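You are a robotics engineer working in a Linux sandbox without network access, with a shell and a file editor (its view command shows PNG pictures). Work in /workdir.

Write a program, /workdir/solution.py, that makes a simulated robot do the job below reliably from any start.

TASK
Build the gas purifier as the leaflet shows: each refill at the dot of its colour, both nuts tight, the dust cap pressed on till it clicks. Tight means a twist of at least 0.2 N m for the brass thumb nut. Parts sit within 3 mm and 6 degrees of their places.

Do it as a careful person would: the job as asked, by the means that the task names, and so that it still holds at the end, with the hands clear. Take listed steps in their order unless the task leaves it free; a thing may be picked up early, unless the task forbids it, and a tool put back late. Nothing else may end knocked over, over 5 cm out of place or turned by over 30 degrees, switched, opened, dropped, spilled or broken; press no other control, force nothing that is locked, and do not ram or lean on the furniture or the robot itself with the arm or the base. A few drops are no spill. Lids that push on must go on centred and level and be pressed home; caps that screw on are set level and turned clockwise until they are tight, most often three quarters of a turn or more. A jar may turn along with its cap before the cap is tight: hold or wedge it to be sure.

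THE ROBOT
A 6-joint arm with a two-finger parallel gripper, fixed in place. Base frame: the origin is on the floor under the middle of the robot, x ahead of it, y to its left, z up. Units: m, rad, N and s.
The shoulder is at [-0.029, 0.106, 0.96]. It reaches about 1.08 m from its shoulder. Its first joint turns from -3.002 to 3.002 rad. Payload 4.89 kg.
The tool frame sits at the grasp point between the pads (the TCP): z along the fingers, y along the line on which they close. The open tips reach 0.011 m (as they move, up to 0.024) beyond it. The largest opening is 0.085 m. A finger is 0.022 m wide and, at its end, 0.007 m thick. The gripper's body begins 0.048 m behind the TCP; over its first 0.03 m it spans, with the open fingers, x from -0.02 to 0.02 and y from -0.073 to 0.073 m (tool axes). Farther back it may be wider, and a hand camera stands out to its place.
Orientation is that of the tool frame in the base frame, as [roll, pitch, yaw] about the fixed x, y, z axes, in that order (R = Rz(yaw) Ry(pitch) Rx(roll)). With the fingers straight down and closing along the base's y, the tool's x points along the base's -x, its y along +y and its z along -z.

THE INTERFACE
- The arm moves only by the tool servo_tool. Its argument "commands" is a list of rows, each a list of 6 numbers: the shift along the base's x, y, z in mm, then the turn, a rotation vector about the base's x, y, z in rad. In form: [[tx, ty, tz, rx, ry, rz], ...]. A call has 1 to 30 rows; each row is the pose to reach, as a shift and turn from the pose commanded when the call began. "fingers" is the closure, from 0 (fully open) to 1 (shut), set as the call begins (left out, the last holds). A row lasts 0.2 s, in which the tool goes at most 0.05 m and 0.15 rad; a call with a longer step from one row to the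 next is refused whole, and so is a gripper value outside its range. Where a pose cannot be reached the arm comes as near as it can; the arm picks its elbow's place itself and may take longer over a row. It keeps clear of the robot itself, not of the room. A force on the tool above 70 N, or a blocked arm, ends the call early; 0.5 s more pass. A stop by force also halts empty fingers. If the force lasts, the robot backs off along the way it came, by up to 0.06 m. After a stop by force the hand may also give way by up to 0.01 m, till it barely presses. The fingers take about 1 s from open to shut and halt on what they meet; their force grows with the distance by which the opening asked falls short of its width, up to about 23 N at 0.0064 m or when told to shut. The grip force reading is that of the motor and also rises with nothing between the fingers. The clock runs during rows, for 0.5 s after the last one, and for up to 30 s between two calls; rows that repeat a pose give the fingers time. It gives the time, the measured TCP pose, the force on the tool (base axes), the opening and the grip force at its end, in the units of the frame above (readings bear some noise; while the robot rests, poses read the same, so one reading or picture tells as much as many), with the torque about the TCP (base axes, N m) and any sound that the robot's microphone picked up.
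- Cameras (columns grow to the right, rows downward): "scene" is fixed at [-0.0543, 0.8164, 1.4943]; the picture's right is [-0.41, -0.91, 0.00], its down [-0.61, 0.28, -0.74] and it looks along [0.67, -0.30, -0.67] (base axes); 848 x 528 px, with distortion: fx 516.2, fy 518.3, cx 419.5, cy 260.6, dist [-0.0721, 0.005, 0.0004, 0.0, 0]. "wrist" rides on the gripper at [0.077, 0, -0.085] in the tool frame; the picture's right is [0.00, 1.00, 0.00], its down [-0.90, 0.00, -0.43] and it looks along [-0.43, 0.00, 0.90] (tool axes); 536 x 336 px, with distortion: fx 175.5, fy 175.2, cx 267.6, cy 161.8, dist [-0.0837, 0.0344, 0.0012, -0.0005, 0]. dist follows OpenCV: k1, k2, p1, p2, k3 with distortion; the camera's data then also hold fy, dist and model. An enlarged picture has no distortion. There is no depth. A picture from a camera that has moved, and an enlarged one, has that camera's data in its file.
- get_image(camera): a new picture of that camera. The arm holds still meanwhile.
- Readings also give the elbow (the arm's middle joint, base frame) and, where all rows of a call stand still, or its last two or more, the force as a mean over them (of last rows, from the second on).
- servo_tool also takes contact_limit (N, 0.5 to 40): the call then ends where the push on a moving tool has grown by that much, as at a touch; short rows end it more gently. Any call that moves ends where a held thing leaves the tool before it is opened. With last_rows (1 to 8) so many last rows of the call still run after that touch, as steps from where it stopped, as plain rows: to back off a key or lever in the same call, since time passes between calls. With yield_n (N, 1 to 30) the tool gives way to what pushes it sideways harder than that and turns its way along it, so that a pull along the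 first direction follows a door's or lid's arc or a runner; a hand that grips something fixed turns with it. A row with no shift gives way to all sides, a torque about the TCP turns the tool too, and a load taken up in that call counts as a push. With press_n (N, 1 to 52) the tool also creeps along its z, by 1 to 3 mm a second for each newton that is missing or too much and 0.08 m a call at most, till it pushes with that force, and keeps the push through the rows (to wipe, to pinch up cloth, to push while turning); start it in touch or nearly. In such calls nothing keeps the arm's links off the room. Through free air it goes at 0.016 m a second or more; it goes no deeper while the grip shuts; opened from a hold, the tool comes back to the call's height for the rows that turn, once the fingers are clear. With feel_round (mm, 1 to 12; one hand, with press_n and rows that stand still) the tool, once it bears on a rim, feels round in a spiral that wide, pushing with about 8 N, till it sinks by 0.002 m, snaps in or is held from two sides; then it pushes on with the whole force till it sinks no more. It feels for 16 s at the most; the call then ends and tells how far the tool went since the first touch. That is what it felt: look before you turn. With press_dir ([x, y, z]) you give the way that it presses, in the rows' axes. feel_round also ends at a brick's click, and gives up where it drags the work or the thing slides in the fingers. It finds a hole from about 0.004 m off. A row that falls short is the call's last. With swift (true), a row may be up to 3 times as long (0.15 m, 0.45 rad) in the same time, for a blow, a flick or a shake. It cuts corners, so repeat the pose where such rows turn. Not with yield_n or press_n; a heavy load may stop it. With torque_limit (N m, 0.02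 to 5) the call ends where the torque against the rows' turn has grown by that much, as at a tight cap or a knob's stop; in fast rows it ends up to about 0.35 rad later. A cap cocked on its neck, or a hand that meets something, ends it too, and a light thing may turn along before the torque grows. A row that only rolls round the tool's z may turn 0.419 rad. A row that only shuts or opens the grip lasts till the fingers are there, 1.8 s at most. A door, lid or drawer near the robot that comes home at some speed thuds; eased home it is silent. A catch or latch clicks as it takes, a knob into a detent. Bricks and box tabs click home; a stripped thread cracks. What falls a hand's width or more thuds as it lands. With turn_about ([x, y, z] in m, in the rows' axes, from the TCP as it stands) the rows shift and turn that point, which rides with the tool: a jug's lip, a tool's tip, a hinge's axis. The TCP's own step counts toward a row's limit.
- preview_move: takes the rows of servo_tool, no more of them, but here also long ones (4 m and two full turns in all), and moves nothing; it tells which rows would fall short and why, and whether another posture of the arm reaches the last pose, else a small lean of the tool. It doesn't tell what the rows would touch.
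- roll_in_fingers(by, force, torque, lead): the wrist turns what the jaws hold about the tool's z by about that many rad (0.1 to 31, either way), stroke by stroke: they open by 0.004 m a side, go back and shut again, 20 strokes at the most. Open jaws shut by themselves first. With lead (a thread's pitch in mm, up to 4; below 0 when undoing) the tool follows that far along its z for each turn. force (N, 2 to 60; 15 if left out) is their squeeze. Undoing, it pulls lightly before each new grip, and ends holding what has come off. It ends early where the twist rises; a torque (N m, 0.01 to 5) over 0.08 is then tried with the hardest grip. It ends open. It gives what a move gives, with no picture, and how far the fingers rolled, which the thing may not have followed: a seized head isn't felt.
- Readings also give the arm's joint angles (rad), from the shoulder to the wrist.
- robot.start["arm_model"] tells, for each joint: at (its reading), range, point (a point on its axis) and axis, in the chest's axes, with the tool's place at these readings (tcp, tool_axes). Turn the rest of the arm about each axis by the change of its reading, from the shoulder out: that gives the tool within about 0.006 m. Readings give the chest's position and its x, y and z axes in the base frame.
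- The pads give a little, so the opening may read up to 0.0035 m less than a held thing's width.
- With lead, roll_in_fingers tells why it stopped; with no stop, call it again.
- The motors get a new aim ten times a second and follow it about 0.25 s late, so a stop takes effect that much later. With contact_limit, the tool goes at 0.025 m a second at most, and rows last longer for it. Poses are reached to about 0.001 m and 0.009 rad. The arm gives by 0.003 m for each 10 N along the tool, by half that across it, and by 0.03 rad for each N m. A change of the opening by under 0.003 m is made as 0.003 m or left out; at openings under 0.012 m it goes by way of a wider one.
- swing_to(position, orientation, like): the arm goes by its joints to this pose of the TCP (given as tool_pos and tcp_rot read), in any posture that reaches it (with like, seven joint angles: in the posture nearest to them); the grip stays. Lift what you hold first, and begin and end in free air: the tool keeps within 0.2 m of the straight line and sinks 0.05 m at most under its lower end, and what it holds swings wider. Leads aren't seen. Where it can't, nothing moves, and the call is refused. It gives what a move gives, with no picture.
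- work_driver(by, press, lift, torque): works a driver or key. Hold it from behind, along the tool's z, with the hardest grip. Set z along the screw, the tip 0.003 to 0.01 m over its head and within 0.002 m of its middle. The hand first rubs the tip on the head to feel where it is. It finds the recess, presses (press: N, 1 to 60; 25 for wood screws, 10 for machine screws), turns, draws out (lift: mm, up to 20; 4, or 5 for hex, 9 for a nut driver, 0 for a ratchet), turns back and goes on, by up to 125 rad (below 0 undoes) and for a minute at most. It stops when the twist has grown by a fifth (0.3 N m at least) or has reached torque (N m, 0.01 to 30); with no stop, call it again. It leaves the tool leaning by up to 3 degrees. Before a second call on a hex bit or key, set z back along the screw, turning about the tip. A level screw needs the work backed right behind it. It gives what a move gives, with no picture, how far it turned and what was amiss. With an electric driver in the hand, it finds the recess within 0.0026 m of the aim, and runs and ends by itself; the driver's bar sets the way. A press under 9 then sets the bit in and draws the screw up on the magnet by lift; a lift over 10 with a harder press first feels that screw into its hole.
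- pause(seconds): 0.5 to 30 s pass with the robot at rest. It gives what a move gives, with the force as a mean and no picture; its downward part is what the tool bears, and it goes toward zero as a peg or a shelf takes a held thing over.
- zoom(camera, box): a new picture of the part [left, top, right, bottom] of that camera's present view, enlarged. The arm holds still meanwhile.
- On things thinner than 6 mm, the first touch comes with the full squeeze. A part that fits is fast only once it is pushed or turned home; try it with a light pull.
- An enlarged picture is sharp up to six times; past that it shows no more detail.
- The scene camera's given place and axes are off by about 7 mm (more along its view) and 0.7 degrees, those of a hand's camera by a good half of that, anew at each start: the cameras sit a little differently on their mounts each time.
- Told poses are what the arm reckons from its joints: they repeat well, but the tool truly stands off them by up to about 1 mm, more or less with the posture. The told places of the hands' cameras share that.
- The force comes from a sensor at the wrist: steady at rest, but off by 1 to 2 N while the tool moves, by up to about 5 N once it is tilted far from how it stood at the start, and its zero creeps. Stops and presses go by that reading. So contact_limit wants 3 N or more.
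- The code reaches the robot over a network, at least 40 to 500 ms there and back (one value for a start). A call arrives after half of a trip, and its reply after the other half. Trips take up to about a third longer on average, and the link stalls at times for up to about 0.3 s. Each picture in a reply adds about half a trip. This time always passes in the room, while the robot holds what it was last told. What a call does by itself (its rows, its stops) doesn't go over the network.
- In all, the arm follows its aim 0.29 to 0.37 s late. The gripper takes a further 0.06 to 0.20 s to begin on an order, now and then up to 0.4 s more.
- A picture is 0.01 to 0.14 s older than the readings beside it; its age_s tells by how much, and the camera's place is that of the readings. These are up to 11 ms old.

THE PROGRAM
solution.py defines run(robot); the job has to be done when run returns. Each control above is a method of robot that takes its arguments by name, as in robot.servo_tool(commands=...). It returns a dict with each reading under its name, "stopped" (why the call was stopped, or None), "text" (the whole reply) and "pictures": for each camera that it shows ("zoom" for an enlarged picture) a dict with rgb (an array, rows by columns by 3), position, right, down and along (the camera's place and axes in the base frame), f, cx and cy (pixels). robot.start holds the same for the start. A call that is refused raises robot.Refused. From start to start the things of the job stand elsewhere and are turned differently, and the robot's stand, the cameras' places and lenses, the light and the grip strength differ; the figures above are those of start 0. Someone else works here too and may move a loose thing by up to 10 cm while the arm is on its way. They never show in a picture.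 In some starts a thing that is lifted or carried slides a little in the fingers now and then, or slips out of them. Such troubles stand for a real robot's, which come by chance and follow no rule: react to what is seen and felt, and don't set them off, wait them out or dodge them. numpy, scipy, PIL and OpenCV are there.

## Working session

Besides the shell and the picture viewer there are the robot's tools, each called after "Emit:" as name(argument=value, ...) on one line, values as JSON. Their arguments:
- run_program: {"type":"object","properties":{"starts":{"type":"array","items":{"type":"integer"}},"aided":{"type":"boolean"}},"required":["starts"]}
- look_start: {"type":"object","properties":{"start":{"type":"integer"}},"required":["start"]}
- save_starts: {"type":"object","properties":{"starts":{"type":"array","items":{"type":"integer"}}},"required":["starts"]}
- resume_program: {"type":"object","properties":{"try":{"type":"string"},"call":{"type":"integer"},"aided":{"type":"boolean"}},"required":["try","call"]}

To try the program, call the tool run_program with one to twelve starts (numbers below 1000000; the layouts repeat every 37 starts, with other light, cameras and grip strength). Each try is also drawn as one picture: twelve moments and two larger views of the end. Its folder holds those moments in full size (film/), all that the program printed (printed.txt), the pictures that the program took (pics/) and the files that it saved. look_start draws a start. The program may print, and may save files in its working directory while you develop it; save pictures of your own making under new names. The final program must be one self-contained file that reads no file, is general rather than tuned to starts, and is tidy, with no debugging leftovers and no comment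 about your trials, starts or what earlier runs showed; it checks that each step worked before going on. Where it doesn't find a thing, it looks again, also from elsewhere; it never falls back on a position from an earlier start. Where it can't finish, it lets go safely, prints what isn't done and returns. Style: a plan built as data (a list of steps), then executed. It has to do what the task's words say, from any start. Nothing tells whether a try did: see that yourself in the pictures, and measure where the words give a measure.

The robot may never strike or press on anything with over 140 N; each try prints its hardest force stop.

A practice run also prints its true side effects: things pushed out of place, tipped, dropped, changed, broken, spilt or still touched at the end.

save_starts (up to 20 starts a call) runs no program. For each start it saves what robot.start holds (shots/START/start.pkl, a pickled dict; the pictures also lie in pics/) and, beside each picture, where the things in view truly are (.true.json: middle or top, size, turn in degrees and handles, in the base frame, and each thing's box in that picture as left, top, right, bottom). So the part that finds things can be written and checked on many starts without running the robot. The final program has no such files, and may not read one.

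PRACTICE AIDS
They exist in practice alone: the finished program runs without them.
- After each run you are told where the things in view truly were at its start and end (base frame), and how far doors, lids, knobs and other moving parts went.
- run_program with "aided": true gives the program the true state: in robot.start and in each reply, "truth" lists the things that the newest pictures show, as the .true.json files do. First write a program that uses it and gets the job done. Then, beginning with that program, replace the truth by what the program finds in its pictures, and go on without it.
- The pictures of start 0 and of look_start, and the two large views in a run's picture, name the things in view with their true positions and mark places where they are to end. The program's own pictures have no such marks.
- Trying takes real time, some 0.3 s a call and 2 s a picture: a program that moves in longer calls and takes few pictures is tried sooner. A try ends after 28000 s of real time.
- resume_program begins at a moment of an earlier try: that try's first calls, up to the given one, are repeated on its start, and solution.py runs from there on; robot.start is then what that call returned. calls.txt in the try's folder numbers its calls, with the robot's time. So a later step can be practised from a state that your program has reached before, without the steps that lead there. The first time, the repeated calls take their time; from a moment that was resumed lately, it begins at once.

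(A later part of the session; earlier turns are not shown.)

View /workdir/v/a.png

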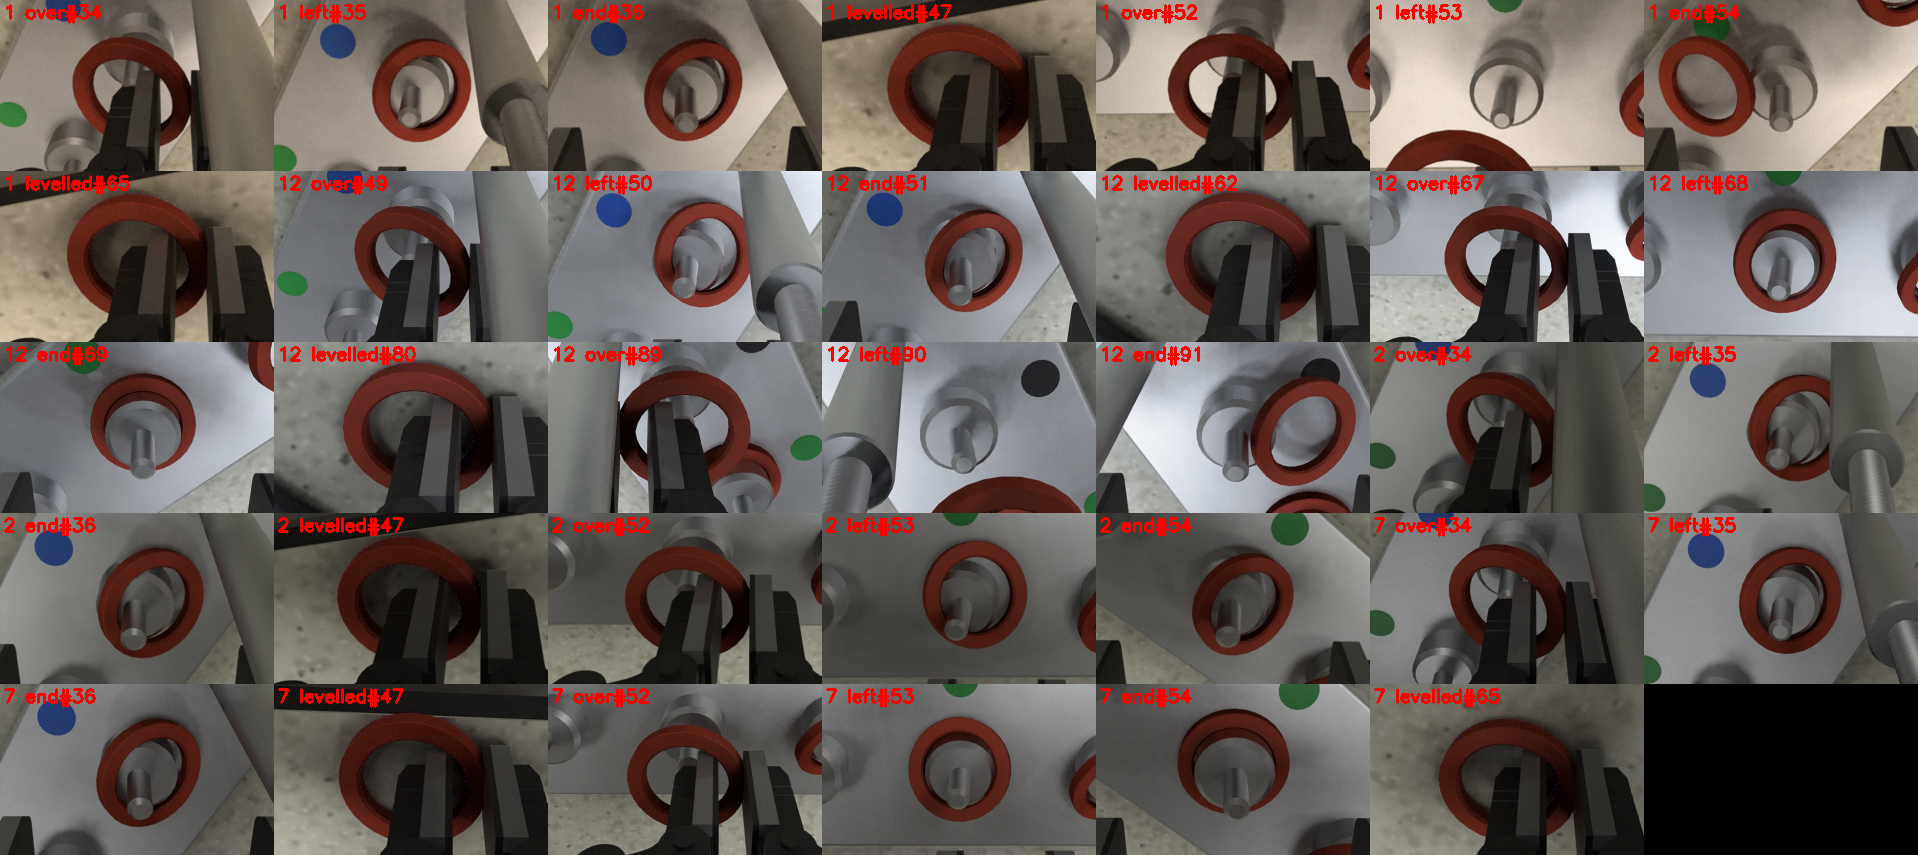

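```bash
cd /workdir && ls && wc -l src/*.py
```

```text
build.sh
dev.sh
g.py
lg.sh
m1.py
m2.py
m3.py
maps
mont.py
mz.py
off.py
pics
rect.py
runs
seq.py
shots
show.py
solution.py
src
src_old31
start0
t1.py
v
   194 src/10_geometry.py
   156 src/20_things.py
   171 src/30_arm.py
   124 src/40_views.py
   118 src/45_fitting.py
   220 src/50_planning.py
    99 src/55_depth.py
    34 src/60_finding.py
   152 src/62_search.py
   212 src/65_scout.py
   168 src/70_handler.py
   196 src/75_builder.py
    23 src/80_plan.py
    66 src/dev_aided.py
    34 src/dev_ckpt.py
    39 src/dev_collect.py
    22 src/dev_log.py
    19 src/dev_run.py
    37 src/dev_survey.py
    82 src/dev_x.py
    45 src/explore_lib.py
  2211 total
```

```bash
cd /workdir && cat src/10_geometry.py src/20_things.py src/30_arm.py
```

```text
"""Builds the gas purifier in the order of its leaflet.

The job is a list of steps (PLAN). For each step the part is found with the cameras, gripped,
measured in the fingers, set in place by sight and touch, and checked there.
"""
from dataclasses import dataclass, field
from functools import cached_property, lru_cache

import cv2
import numpy as np
from scipy import ndimage
from scipy.spatial import KDTree
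from scipy.spatial.transform import Rotation

MM = 0.001
DEG = np.pi / 180
X, Y, Z = np.eye(3)


class Trouble(Exception):
    """An action did not go as it should."""


# ---------------------------------------------------------------------------------------------
# Geometry
# ---------------------------------------------------------------------------------------------

def norm(v):
    return np.sqrt((v * v).sum(-1))


def unit(v):
    return v / (norm(v)[..., None] + 1e-12)


def cross(a, b):
    return a[..., [1, 2, 0]] * b[..., [2, 0, 1]] - a[..., [2, 0, 1]] * b[..., [1, 2, 0]]


def wrap(angle):
    return (angle + np.pi) % (2 * np.pi) - np.pi


def heading(angle):
    return np.array([np.cos(angle), np.sin(angle), 0.0])


def bearing(v):
    return np.arctan2(v[1], v[0])


def angle_between(a, b):
    return np.arctan2(norm(cross(a, b)), a @ b)


def turn(vector):
    return cv2.Rodrigues(np.asarray(vector, float))[0]


def turn_vector(matrix):
    return Rotation.from_matrix(matrix).as_rotvec()


def swing(a, b):
    """The least turn that takes the direction a to b."""
    axis = cross(a, b)
    if norm(axis) < 1e-9:
        axis = cross(a, X if abs(a[0]) < 0.9 else Y)
    return turn(unit(axis) * angle_between(a, b))


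def frame(origin=(0, 0, 0), axes=np.eye(3)):
    pose = np.eye(4)
    pose[:3, :3], pose[:3, 3] = axes, origin
    return pose


def axes_from(x, z):
    x = unit(x - z * (x @ z))
    return np.stack([x, cross(z, x), z], 1)


def inverse(pose):
    return frame(-pose[:3, 3] @ pose[:3, :3], pose[:3, :3].T)


def apply(pose, points):
    return np.asarray(points) @ pose[:3, :3].T + pose[:3, 3]


def shifted(pose, by):
    return frame(pose[:3, 3] + by, pose[:3, :3])


def turned(pose, rotation, about):
    return frame(about + rotation @ (pose[:3, 3] - about), rotation @ pose[:3, :3])


def circle(centre, radius, count=None):
    """Points and tangents of a circle about the z axis."""
    angle = np.linspace(0, 2 * np.pi, count or int(np.clip(radius / (0.3 * MM), 16, 60)), False)
    cos, sin = np.cos(angle), np.sin(angle)
    return centre + radius * np.stack([cos, sin, 0 * cos], 1), np.stack([-sin, cos, 0 * cos], 1)


def line(start, end):
    """Points and tangents of a straight line."""
    count = int(np.clip(norm(end - start) / (2 * MM), 2, 40))
    points = start + ((np.arange(count) + 0.5) / count)[:, None] * (end - start)
    return points, np.tile(unit(end - start), (count, 1))


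def slab(start, step, half):
    """Where the rays start + t * step enter and leave the range from -half to half."""
    step = np.where(np.abs(step) < 1e-9, 1e-9, step)
    a, b = (-half - start) / step, (half - start) / step
    return np.minimum(a, b), np.maximum(a, b)


class Box:
    """A box, given by its ranges in mm, turned about its middle."""

    def __init__(self, x, y, z, rotation=(0, 0, 0)):
        ranges = np.array([x, y, z]) * MM
        self.pose = frame(ranges.mean(1), turn(rotation))
        self.half = np.abs(ranges[:, 1] - ranges[:, 0]) / 2
        self.back = inverse(self.pose)
        self.corners = apply(self.pose, (np.indices((2, 2, 2)).reshape(3, 8).T * 2 - 1) * self.half)

    def distance(self, points):
        out = np.abs(apply(self.back, points)) - self.half
        return norm(np.maximum(out, 0)) + np.minimum(out.max(-1), 0)

    def blocks(self, points, eye, margin):
        start = apply(self.back, points)
        enter, leave = slab(start, apply(self.back, eye) - start, self.half + margin)
        return np.minimum(leave.min(-1), 1) > np.maximum(enter.max(-1), 0)

    def edges(self, eye):
        return [line(self.corners[a], self.corners[a | bit])
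                for a in range(8) for bit in (1, 2, 4) if not a & bit]

    def skin(self, spacing):
        grids = [np.linspace(-h, h, int(np.ceil(2 * h / spacing)) + 1) for h in self.half]
        points = np.stack(np.meshgrid(*grids), -1).reshape(-1, 3)
        return apply(self.pose, points[np.isclose(np.abs(points), self.half).any(1)])


class Tube:
    """An upright cylinder, with a bore or without; sizes in mm."""

    def __init__(self, radius, z, at=(0, 0), bore=0):
        self.radius, self.bore = radius * MM, bore * MM
        self.middle = np.array([*at, (z[0] + z[1]) / 2]) * MM
        self.half = (z[1] - z[0]) / 2 * MM
        self.corners = np.concatenate([circle(self.middle + s * self.half * Z, self.radius, 16)[0]
                                       for s in (-1, 1)])

    def distance(self, points):
        local = points - self.middle
        out = np.stack([norm(local[..., :2]) - self.radius, np.abs(local[..., 2]) - self.half], -1)
        return norm(np.maximum(out, 0)) + np.minimum(out.max(-1), 0)

    def blocks(self, points, eye, margin):
        start, step = points - self.middle, eye - points
        speed = (step[:, :2] ** 2).sum(1) + 1e-12
        nearest = -(start[:, :2] * step[:, :2]).sum(1) / speed
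        miss = norm(start[:, :2] + nearest[:, None] * step[:, :2])

        def within(radius):
            width = np.sqrt(np.maximum(radius ** 2 - miss ** 2, 0) / speed)
            return nearest - width, nearest + width

        enter, leave = slab(start[:, 2], step[:, 2], self.half + margin)
        near, far = within(self.radius + margin)
        enter, leave = np.maximum(np.maximum(enter, near), 0), np.minimum(np.minimum(leave, far), 1)
        near, far = within(max(self.bore - margin, 0) if self.bore else 0)
        return (leave > enter) & ((enter < near) | (leave > far))

    def edges(self, eye):
        ends = [self.middle - self.half * Z, self.middle + self.half * Z]
        found = [circle(end, r) for end in ends for r in (self.radius, self.bore) if r]
        level = (eye - self.middle) * [1, 1, 0]
        if norm(level) > 1.05 * self.radius:
            for side in (-1, 1):
                angle = bearing(level) + side * np.arccos(self.radius / norm(level))
                found.append(line(*(end + self.radius * heading(angle) for end in ends)))
        return found

    def skin(self, spacing):
        heights = np.linspace(-self.half, self.half, int(np.ceil(2 * self.half / spacing)) + 1)
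        count = int(2 * np.pi * self.radius / spacing) + 6
        return np.concatenate([circle(self.middle + z * Z, self.radius, count)[0] for z in heights])



# ---------------------------------------------------------------------------------------------
# The things on the bench
# ---------------------------------------------------------------------------------------------

def ramp(value, low, high):
    return np.clip((value - low) / (high - low), 0, 1)


def hue(angle, spread, weakest, strongest=9):
    """A rule that rates a pixel by the angle and the strength of its redness and blueness."""
    def rule(light, red, blue):
        off, strength = np.abs(wrap(np.arctan2(blue, red) - angle * DEG)) / DEG, np.hypot(red, blue)
        return (ramp(off, 1.3 * spread, 0.7 * spread) * ramp(strength, 0.7 * weakest, 1.3 * weakest)
                * ramp(strength, 1.15 * strongest, 0.85 * strongest))
    return rule


BLUE, GREEN, TEAL, RED = hue(122, 22, 0.35), hue(215, 20, 0.33), hue(170, 18, 0.35), hue(-6, 18, 0.35)
BRONZE, BRASS, YELLOW = hue(-45, 28, 0.09, 0.42), hue(-70, 16, 0.36, 0.92), hue(-82, 12, 0.82)


def black_tint(light, red, blue):
    return ramp(light, -0.8, -1.15) * ramp(np.hypot(red, blue - 0.07), 0.25, 0.12)


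def glass_tint(light, red, blue):
    return ramp(-red - 0.55 * blue, 0.025, 0.075) * ramp(np.hypot(red, blue), 0.3, 0.2)


def steel_tint(light, red, blue):
    return ramp(light, -0.8, -0.4) * ramp(blue, 0.015, 0.045) * ramp(np.hypot(red, blue), 0.2, 0.13)




@dataclass(frozen=True)
class Hold:
    """How a part is gripped from above, in mm and degrees."""
    width: float
    pinch: float            # the height on its axis that lies between the pads
    bite: float             # how far the fingertips reach past that
    tilt: float             # how far the hand may lean
    top: float              # the height at which the fingertips feel its top,
    gap: float = 13         # with this opening between them
    aside: float = 0        # how far from its axis it is pinched


@dataclass(eq=False)
class Kind:
    """A sort of thing. Its frame has the origin under its middle and z upward, as it is built in."""
    name: str
    solids: list
    hold: Hold = None
    tint: object = None
    body: tuple = None      # radius and range of the cylinder that bears the tint, in mm
    skirt: float = 0        # how far the thing goes on below that cylinder, in mm
    drawn: list = None
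    marks: list = ()
    channels: np.ndarray = field(default_factory=lambda: np.eye(3) / np.sqrt(3))
    clear: bool = False
    either_end: bool = False
    round: bool = True

    @cached_property
    def corners(self):
        return np.concatenate([solid.corners for solid in self.solids])

    @cached_property
    def middle(self):
        return (self.corners.min(0) + self.corners.max(0)) / 2

    @cached_property
    def extent(self):
        return norm(self.corners - self.middle).max()

    @cached_property
    def height(self):
        return self.corners[:, 2].max()

    @cached_property
    def axis(self):
        return Z if self.round else X

    @cached_property
    def centre(self):
        """The middle of the tinted body."""
        return self.middle + (np.mean(self.body[1:]) * MM - self.middle @ self.axis) * self.axis

    @cached_property
    def skin(self):
        return np.concatenate([solid.skin(5 * MM) for solid in self.solids])

    def distance(self, points):
        return np.min([solid.distance(points) for solid in self.solids], 0)

    def edges(self, eye):
        solids = self.solids if self.drawn is None else self.drawn
        return [edge for solid in solids for edge in solid.edges(eye)] + list(self.marks)


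@dataclass(eq=False)
class Thing:
    kind: Kind
    pose: np.ndarray
    built_in: bool = False

    @property
    def middle(self):
        return apply(self.pose, self.kind.middle)

    @property
    def corners(self):
        return apply(self.pose, self.kind.corners)

    @property
    def upright(self):
        return (abs(self.pose[2, 2]) if self.kind.either_end else self.pose[2, 2]) > 0.85

    def near_line(self, other, eye):
        ray = unit(other.middle - eye)
        return norm(cross(self.middle - eye, ray)) < self.kind.extent + other.kind.extent


def rim(x, y, z, radius):
    return circle(np.array([x, y, z]) * MM, radius * MM, 40)


PLATE, BOSS_TOP, SPIGOT_TOP, STUD_TOP = 26, 40, 61, 175
COLUMNS, ROW, PORT = (-60, 0, 60), 34, (92, 2)
DOTS = np.array([(x, 0, PLATE) for x in COLUMNS]) * MM
POSTS = [solid for x in (-108, 108)
         for solid in (Tube(6, (PLATE, 146), (x, ROW)), Tube(3, (146, STUD_TOP), (x, ROW)))]
BOSSES = [solid for x in COLUMNS for solid in (Tube(13.7, (PLATE, BOSS_TOP - 2), (x, ROW)),
                                               Tube(4, (BOSS_TOP - 2, SPIGOT_TOP), (x, ROW)))]
BASE = Kind("base", [Box((-124, 124), (-12, 74), (0, PLATE)), Tube(6, (PLATE, 42), PORT),
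                     Box((-141, -124), (24, 38), (5, 19)), *POSTS, *BOSSES],
            drawn=[], marks=[rim(x, 0, PLATE, 6.75) for x in COLUMNS], round=False)

CAP = Kind("dust cap", [Tube(7.5, (0, 15))], Hold(15, 10, 5, 15, 15, 0), YELLOW, (7.5, 0, 16))
RING = Kind("seal ring", [Tube(20, (0, 5), bore=14.5)], Hold(10.5, 4.4, 0.6, 0, 5, 31, 14.7), RED, (20, 0, 5), either_end=True)
FRIT = Kind("frit", [Tube(12.4, (0, 9), bore=4.2)], Hold(24.5, 5, 3.5, 5, 9), BRONZE, (12.4, 0, 9),
            drawn=[Tube(12.4, (0.8, 8.2), bore=4.2)], either_end=True)
REFILLS = [Kind(f"{colour} refill", [Tube(12, (0, 69)), Tube(10, (69, 72))], Hold(24, 58, 12, 15, 72), tint, (12, 14, 72), 14,
                drawn=[Tube(12, (0, 14)), Tube(12, (14, 68.7))], marks=[rim(0, 0, 72, 10)])
           for colour, tint in (("blue", BLUE), ("green", GREEN), ("black", black_tint))]
SLEEVE = Kind("sleeve", [Tube(18, (0, 102.5), bore=15)], Hold(35.5, 88, 12, 15, 102, 28), glass_tint, (18, 0, 102.5),
              drawn=[Tube(18, (0.8, 101.7), bore=15.3)], channels=np.array([(0.4, 0.4, 0.4), (-2.2, 3.4, -1.2)]).T,
              clear=True, either_end=True)
HEAD = Kind("sleeve head", [Tube(14, (0, 8)), Tube(18, (8, 20)), Tube(2, (20, 28))], Hold(35.5, 14, 4, 5, 20),
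            steel_tint, (18, 8, 20), 3, drawn=[Tube(18, (8, 20))])
BAR = Kind("clamp bar", [Box((-122, 122), (-15, 15), (0, 12))], Hold(30, 6, 4, 0, 12), TEAL, (15, -122, 122),
           marks=[rim(x, 0, 12, 3.5 if abs(x) > 100 else 5) for x in (-108, *COLUMNS, 108)], round=False)
NUT = Kind("thumb nut", [Tube(6, (0, 4)), Tube(14, (4, 14), bore=3.3)], Hold(28, 9, 4, 0, 14), BRASS, (14, 4, 14),
           drawn=[Tube(14, (4, 14), bore=3.3)])

# ---------------------------------------------------------------------------------------------
# The arm and the hand
# ---------------------------------------------------------------------------------------------

FULL_OPENING = 85 * MM
FINGER_STEP = FULL_OPENING / 255
ROW_SHIFT, ROW_TURN = 48 * MM, 0.145
LINK_RADIUS = 48 * MM
FINGERS_AND_PALM = 11


def fingertip(opening):
    """How far the fingertips reach beyond the TCP."""
    return np.sqrt((57.15 * MM) ** 2 - (opening / 2 - 5.2 * MM) ** 2) - 32.4 * MM


def link(start, end, half_width):
    """A finger's link between two (y, z) points, in mm."""
    start, end = np.array(start), np.array(end)
    (y, z), half = (start + end) / 2, norm(end - start) / 2 + 4
    return Box((-half_width, half_width), (y - half, y + half), (z - 6, z + 6),
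               bearing(end - start) * X)


@lru_cache(None)
def hand_solids(opening_mm):
    """The hand in the tool frame: fingers and palm first, then the body and the camera."""
    half, tip = opening_mm / 2, fingertip(opening_mm * MM) / MM
    knuckle_y, knuckle_z = (np.interp(opening_mm, (0, 38, 85), v)
                            for v in ((57, 62, 63.5), (-65, -75, -89)))
    solids = []
    for s in (-1, 1):
        solids += [Box((-11, 11), (s * half, s * (half + 7)), (tip - 38, tip)),
                   Box((-8, 8), (s * (half + 7), s * (half + 13.5)), (tip - 45, tip - 6)),
                   link((s * (half + 7.5), tip - 44), (s * (half + 26), tip - 50), 14),
                   link((s * (half + 26), tip - 50), (s * knuckle_y, knuckle_z), 14),
                   link((s * 12.7, -79), (s * (half + 7.5), tip - 44), 19)]
    return solids + [Box((-15, 15), (-42, 42), (-103, -50)),
                     Tube(38, (-190, -103)),
                     Box((-55, -31), (-15, 15), (-123, -85)),
                     Box((34, 74), (-6, 6), (-121, -110), -25 * DEG * Y),
                     Box((68, 94), (-14, 14), (-114, -87), -25 * DEG * Y)]


@lru_cache(None)
def hand_corners(opening_mm):
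    return np.concatenate([solid.corners for solid in hand_solids(opening_mm)])


class Linkage:
    """The arm's inverse kinematics, in the elbow-up posture in which it starts."""

    def __init__(self, start):
        model = start["arm_model"]
        point, across = np.array(model["point"]), np.array(model["axis"][1])

        def gap(a, b):
            return norm(cross(b - a, across))

        self.root = point[0] + start["chest position"]
        self.upper, self.fore = gap(point[1], point[3]), gap(point[3], point[4])
        self.offset, self.wrist = (point[5] - point[0]) @ across, abs((point[6] - point[5]) @ model["axis"][5])
        self.hand = abs((model["tcp"] - point[5]) @ model["axis"][6])
        self.roll_limit = model["range"][6][1] - 0.1

    def solve(self, tool):
        """(first joint, last joint, points along the arm), or None where the pose is out of reach."""
        x, z = tool[:3, 0], tool[:3, 2]
        centre = tool[:3, 3] - self.hand * z - self.root
        if norm(centre[:2]) < 0.27:
            return None
        first = bearing(centre) - np.arcsin(self.offset / norm(centre[:2]))
        out, across = heading(first), heading(first + np.pi / 2)
        if abs(z @ across) > 0.9:
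            return None
        pivot = unit(cross(z, across))
        wrist = centre - self.wrist * pivot - self.offset * across
        span = norm(wrist)
        last = np.arctan2(-x @ cross(z, pivot), -x @ pivot)
        if not 0.25 < span < self.upper + self.fore - 12 * MM or abs(last) > self.roll_limit:
            return None
        lean = np.arctan2(wrist @ out, wrist[2]) - np.arccos(
            (self.upper ** 2 + span ** 2 - self.fore ** 2) / (2 * self.upper * span))
        elbow = self.upper * (np.sin(lean) * out + np.cos(lean) * Z)
        knee = wrist + self.offset * across
        bones = [(elbow, wrist), (wrist - 0.02 * across, knee), (knee - 0.02 * pivot, centre),
                 (centre - 0.02 * z, centre + 0.03 * z)]
        points = [a + (b - a) * np.arange(count + 1)[:, None] / count for (a, b), count in zip(bones, (16, 6, 5, 2))]
        return first, last, np.concatenate(points) + self.root

    def blend(self, start, end):
        """The straight way between two poses, as a function; the wrist keeps within its range."""
        leans = [swing(-Z, pose[:3, 2]) for pose in (start, end)]
        spins = [bearing(lean.T @ pose[:3, 0]) for lean, pose in zip(leans, (start, end))]
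        spin = wrap(spins[1] - spins[0])
        a, b = self.solve(start), self.solve(end)
        if a and b:
            spin += 2 * np.pi * np.round((b[0] - a[0] - b[1] + a[1] - spin) / (2 * np.pi))
        lean_a, lean_b = (turn_vector(lean) for lean in leans)

        def at(s):
            axes = turn(lean_a + s * (lean_b - lean_a)) @ axes_from(heading(spins[0] + s * spin), -Z)
            return frame(start[:3, 3] + s * (end[:3, 3] - start[:3, 3]), axes)

        return at, norm(end[:3, 3] - start[:3, 3]), np.hypot(spin, norm(lean_b - lean_a)) * 1.05

    def rows(self, way, shift=ROW_SHIFT, rotation=ROW_TURN):
        """Poses along a list of waypoints, a row's length apart at most."""
        poses = []
        for start, end in zip(way, way[1:]):
            at, length, angle = self.blend(start, end)
            count = int(np.ceil(max(length / shift, angle / rotation) - 1e-6))
            poses += [at(k / count) for k in range(1, count + 1)]
        return poses or way[-1:]


class Arm:
    """Moves the robot and keeps its latest readings."""

    def __init__(self, robot):
        self.robot = robot
        self.linkage = Linkage(robot.start)
        self.clicks = 0
        self.read(robot.start)

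    def read(self, reply):
        self.reply = reply
        self.tool = frame(reply["tool_pos"], Rotation.from_euler("xyz", reply["tcp_rot"]).as_matrix())
        self.opening = reply["opening"]
        self.force, self.torque = np.array(reply["contact_force"]), np.array(reply["torque"])
        sounds = " ".join(text for text in reply["text"].splitlines() if text.startswith("heard"))
        self.clicks += "snap" in sounds or "click" in sounds
        log("heard", sounds, only=bool(sounds))
        return reply["stopped"]

    def run_rows(self, poses, opening=None, **options):
        """Goes through the poses; returns why it stopped early, or None."""
        if opening is not None:
            options["fingers"] = float(np.clip(1 - opening / FULL_OPENING, 0, 1))
        origin = self.tool
        for first in range(0, len(poses), 30):
            batch = poses[first:first + 30]
            commands = [[*((pose - origin)[:3, 3] / MM).tolist(),
                         *turn_vector(pose[:3, :3] @ origin[:3, :3].T).tolist()] for pose in batch]
            stopped = self.read(self.robot.servo_tool(commands=commands, **options))
            if stopped:
                return stopped
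            origin = batch[-1]
        return None

    def move(self, *way, shift=ROW_SHIFT, rest=1, **options):
        poses = self.linkage.rows([self.tool, *way], shift)
        return self.run_rows(poses + poses[-1:] * rest, **options)

    def press(self, force, rows=6, circling=0.0, **options):
        """Pushes straight down with that force, on the spot or going round in a circle of that radius."""
        poses = [shifted(self.tool, circling * heading(k * np.pi / 4)) for k in range(rows)] + [self.tool] * 2
        return self.run_rows(poses, press_n=force, press_dir=[0, 0, -1], **options)

    def set_fingers(self, opening):
        return self.run_rows([self.tool], opening)

    def squeeze(self):
        """The grip force, as the mean of three readings."""
        forces = [self.reply["grasp_force"]]
        for _ in range(2):
            self.read(self.robot.pause(seconds=0.5))
            forces.append(self.reply["grasp_force"])
        return np.mean(forces)
```

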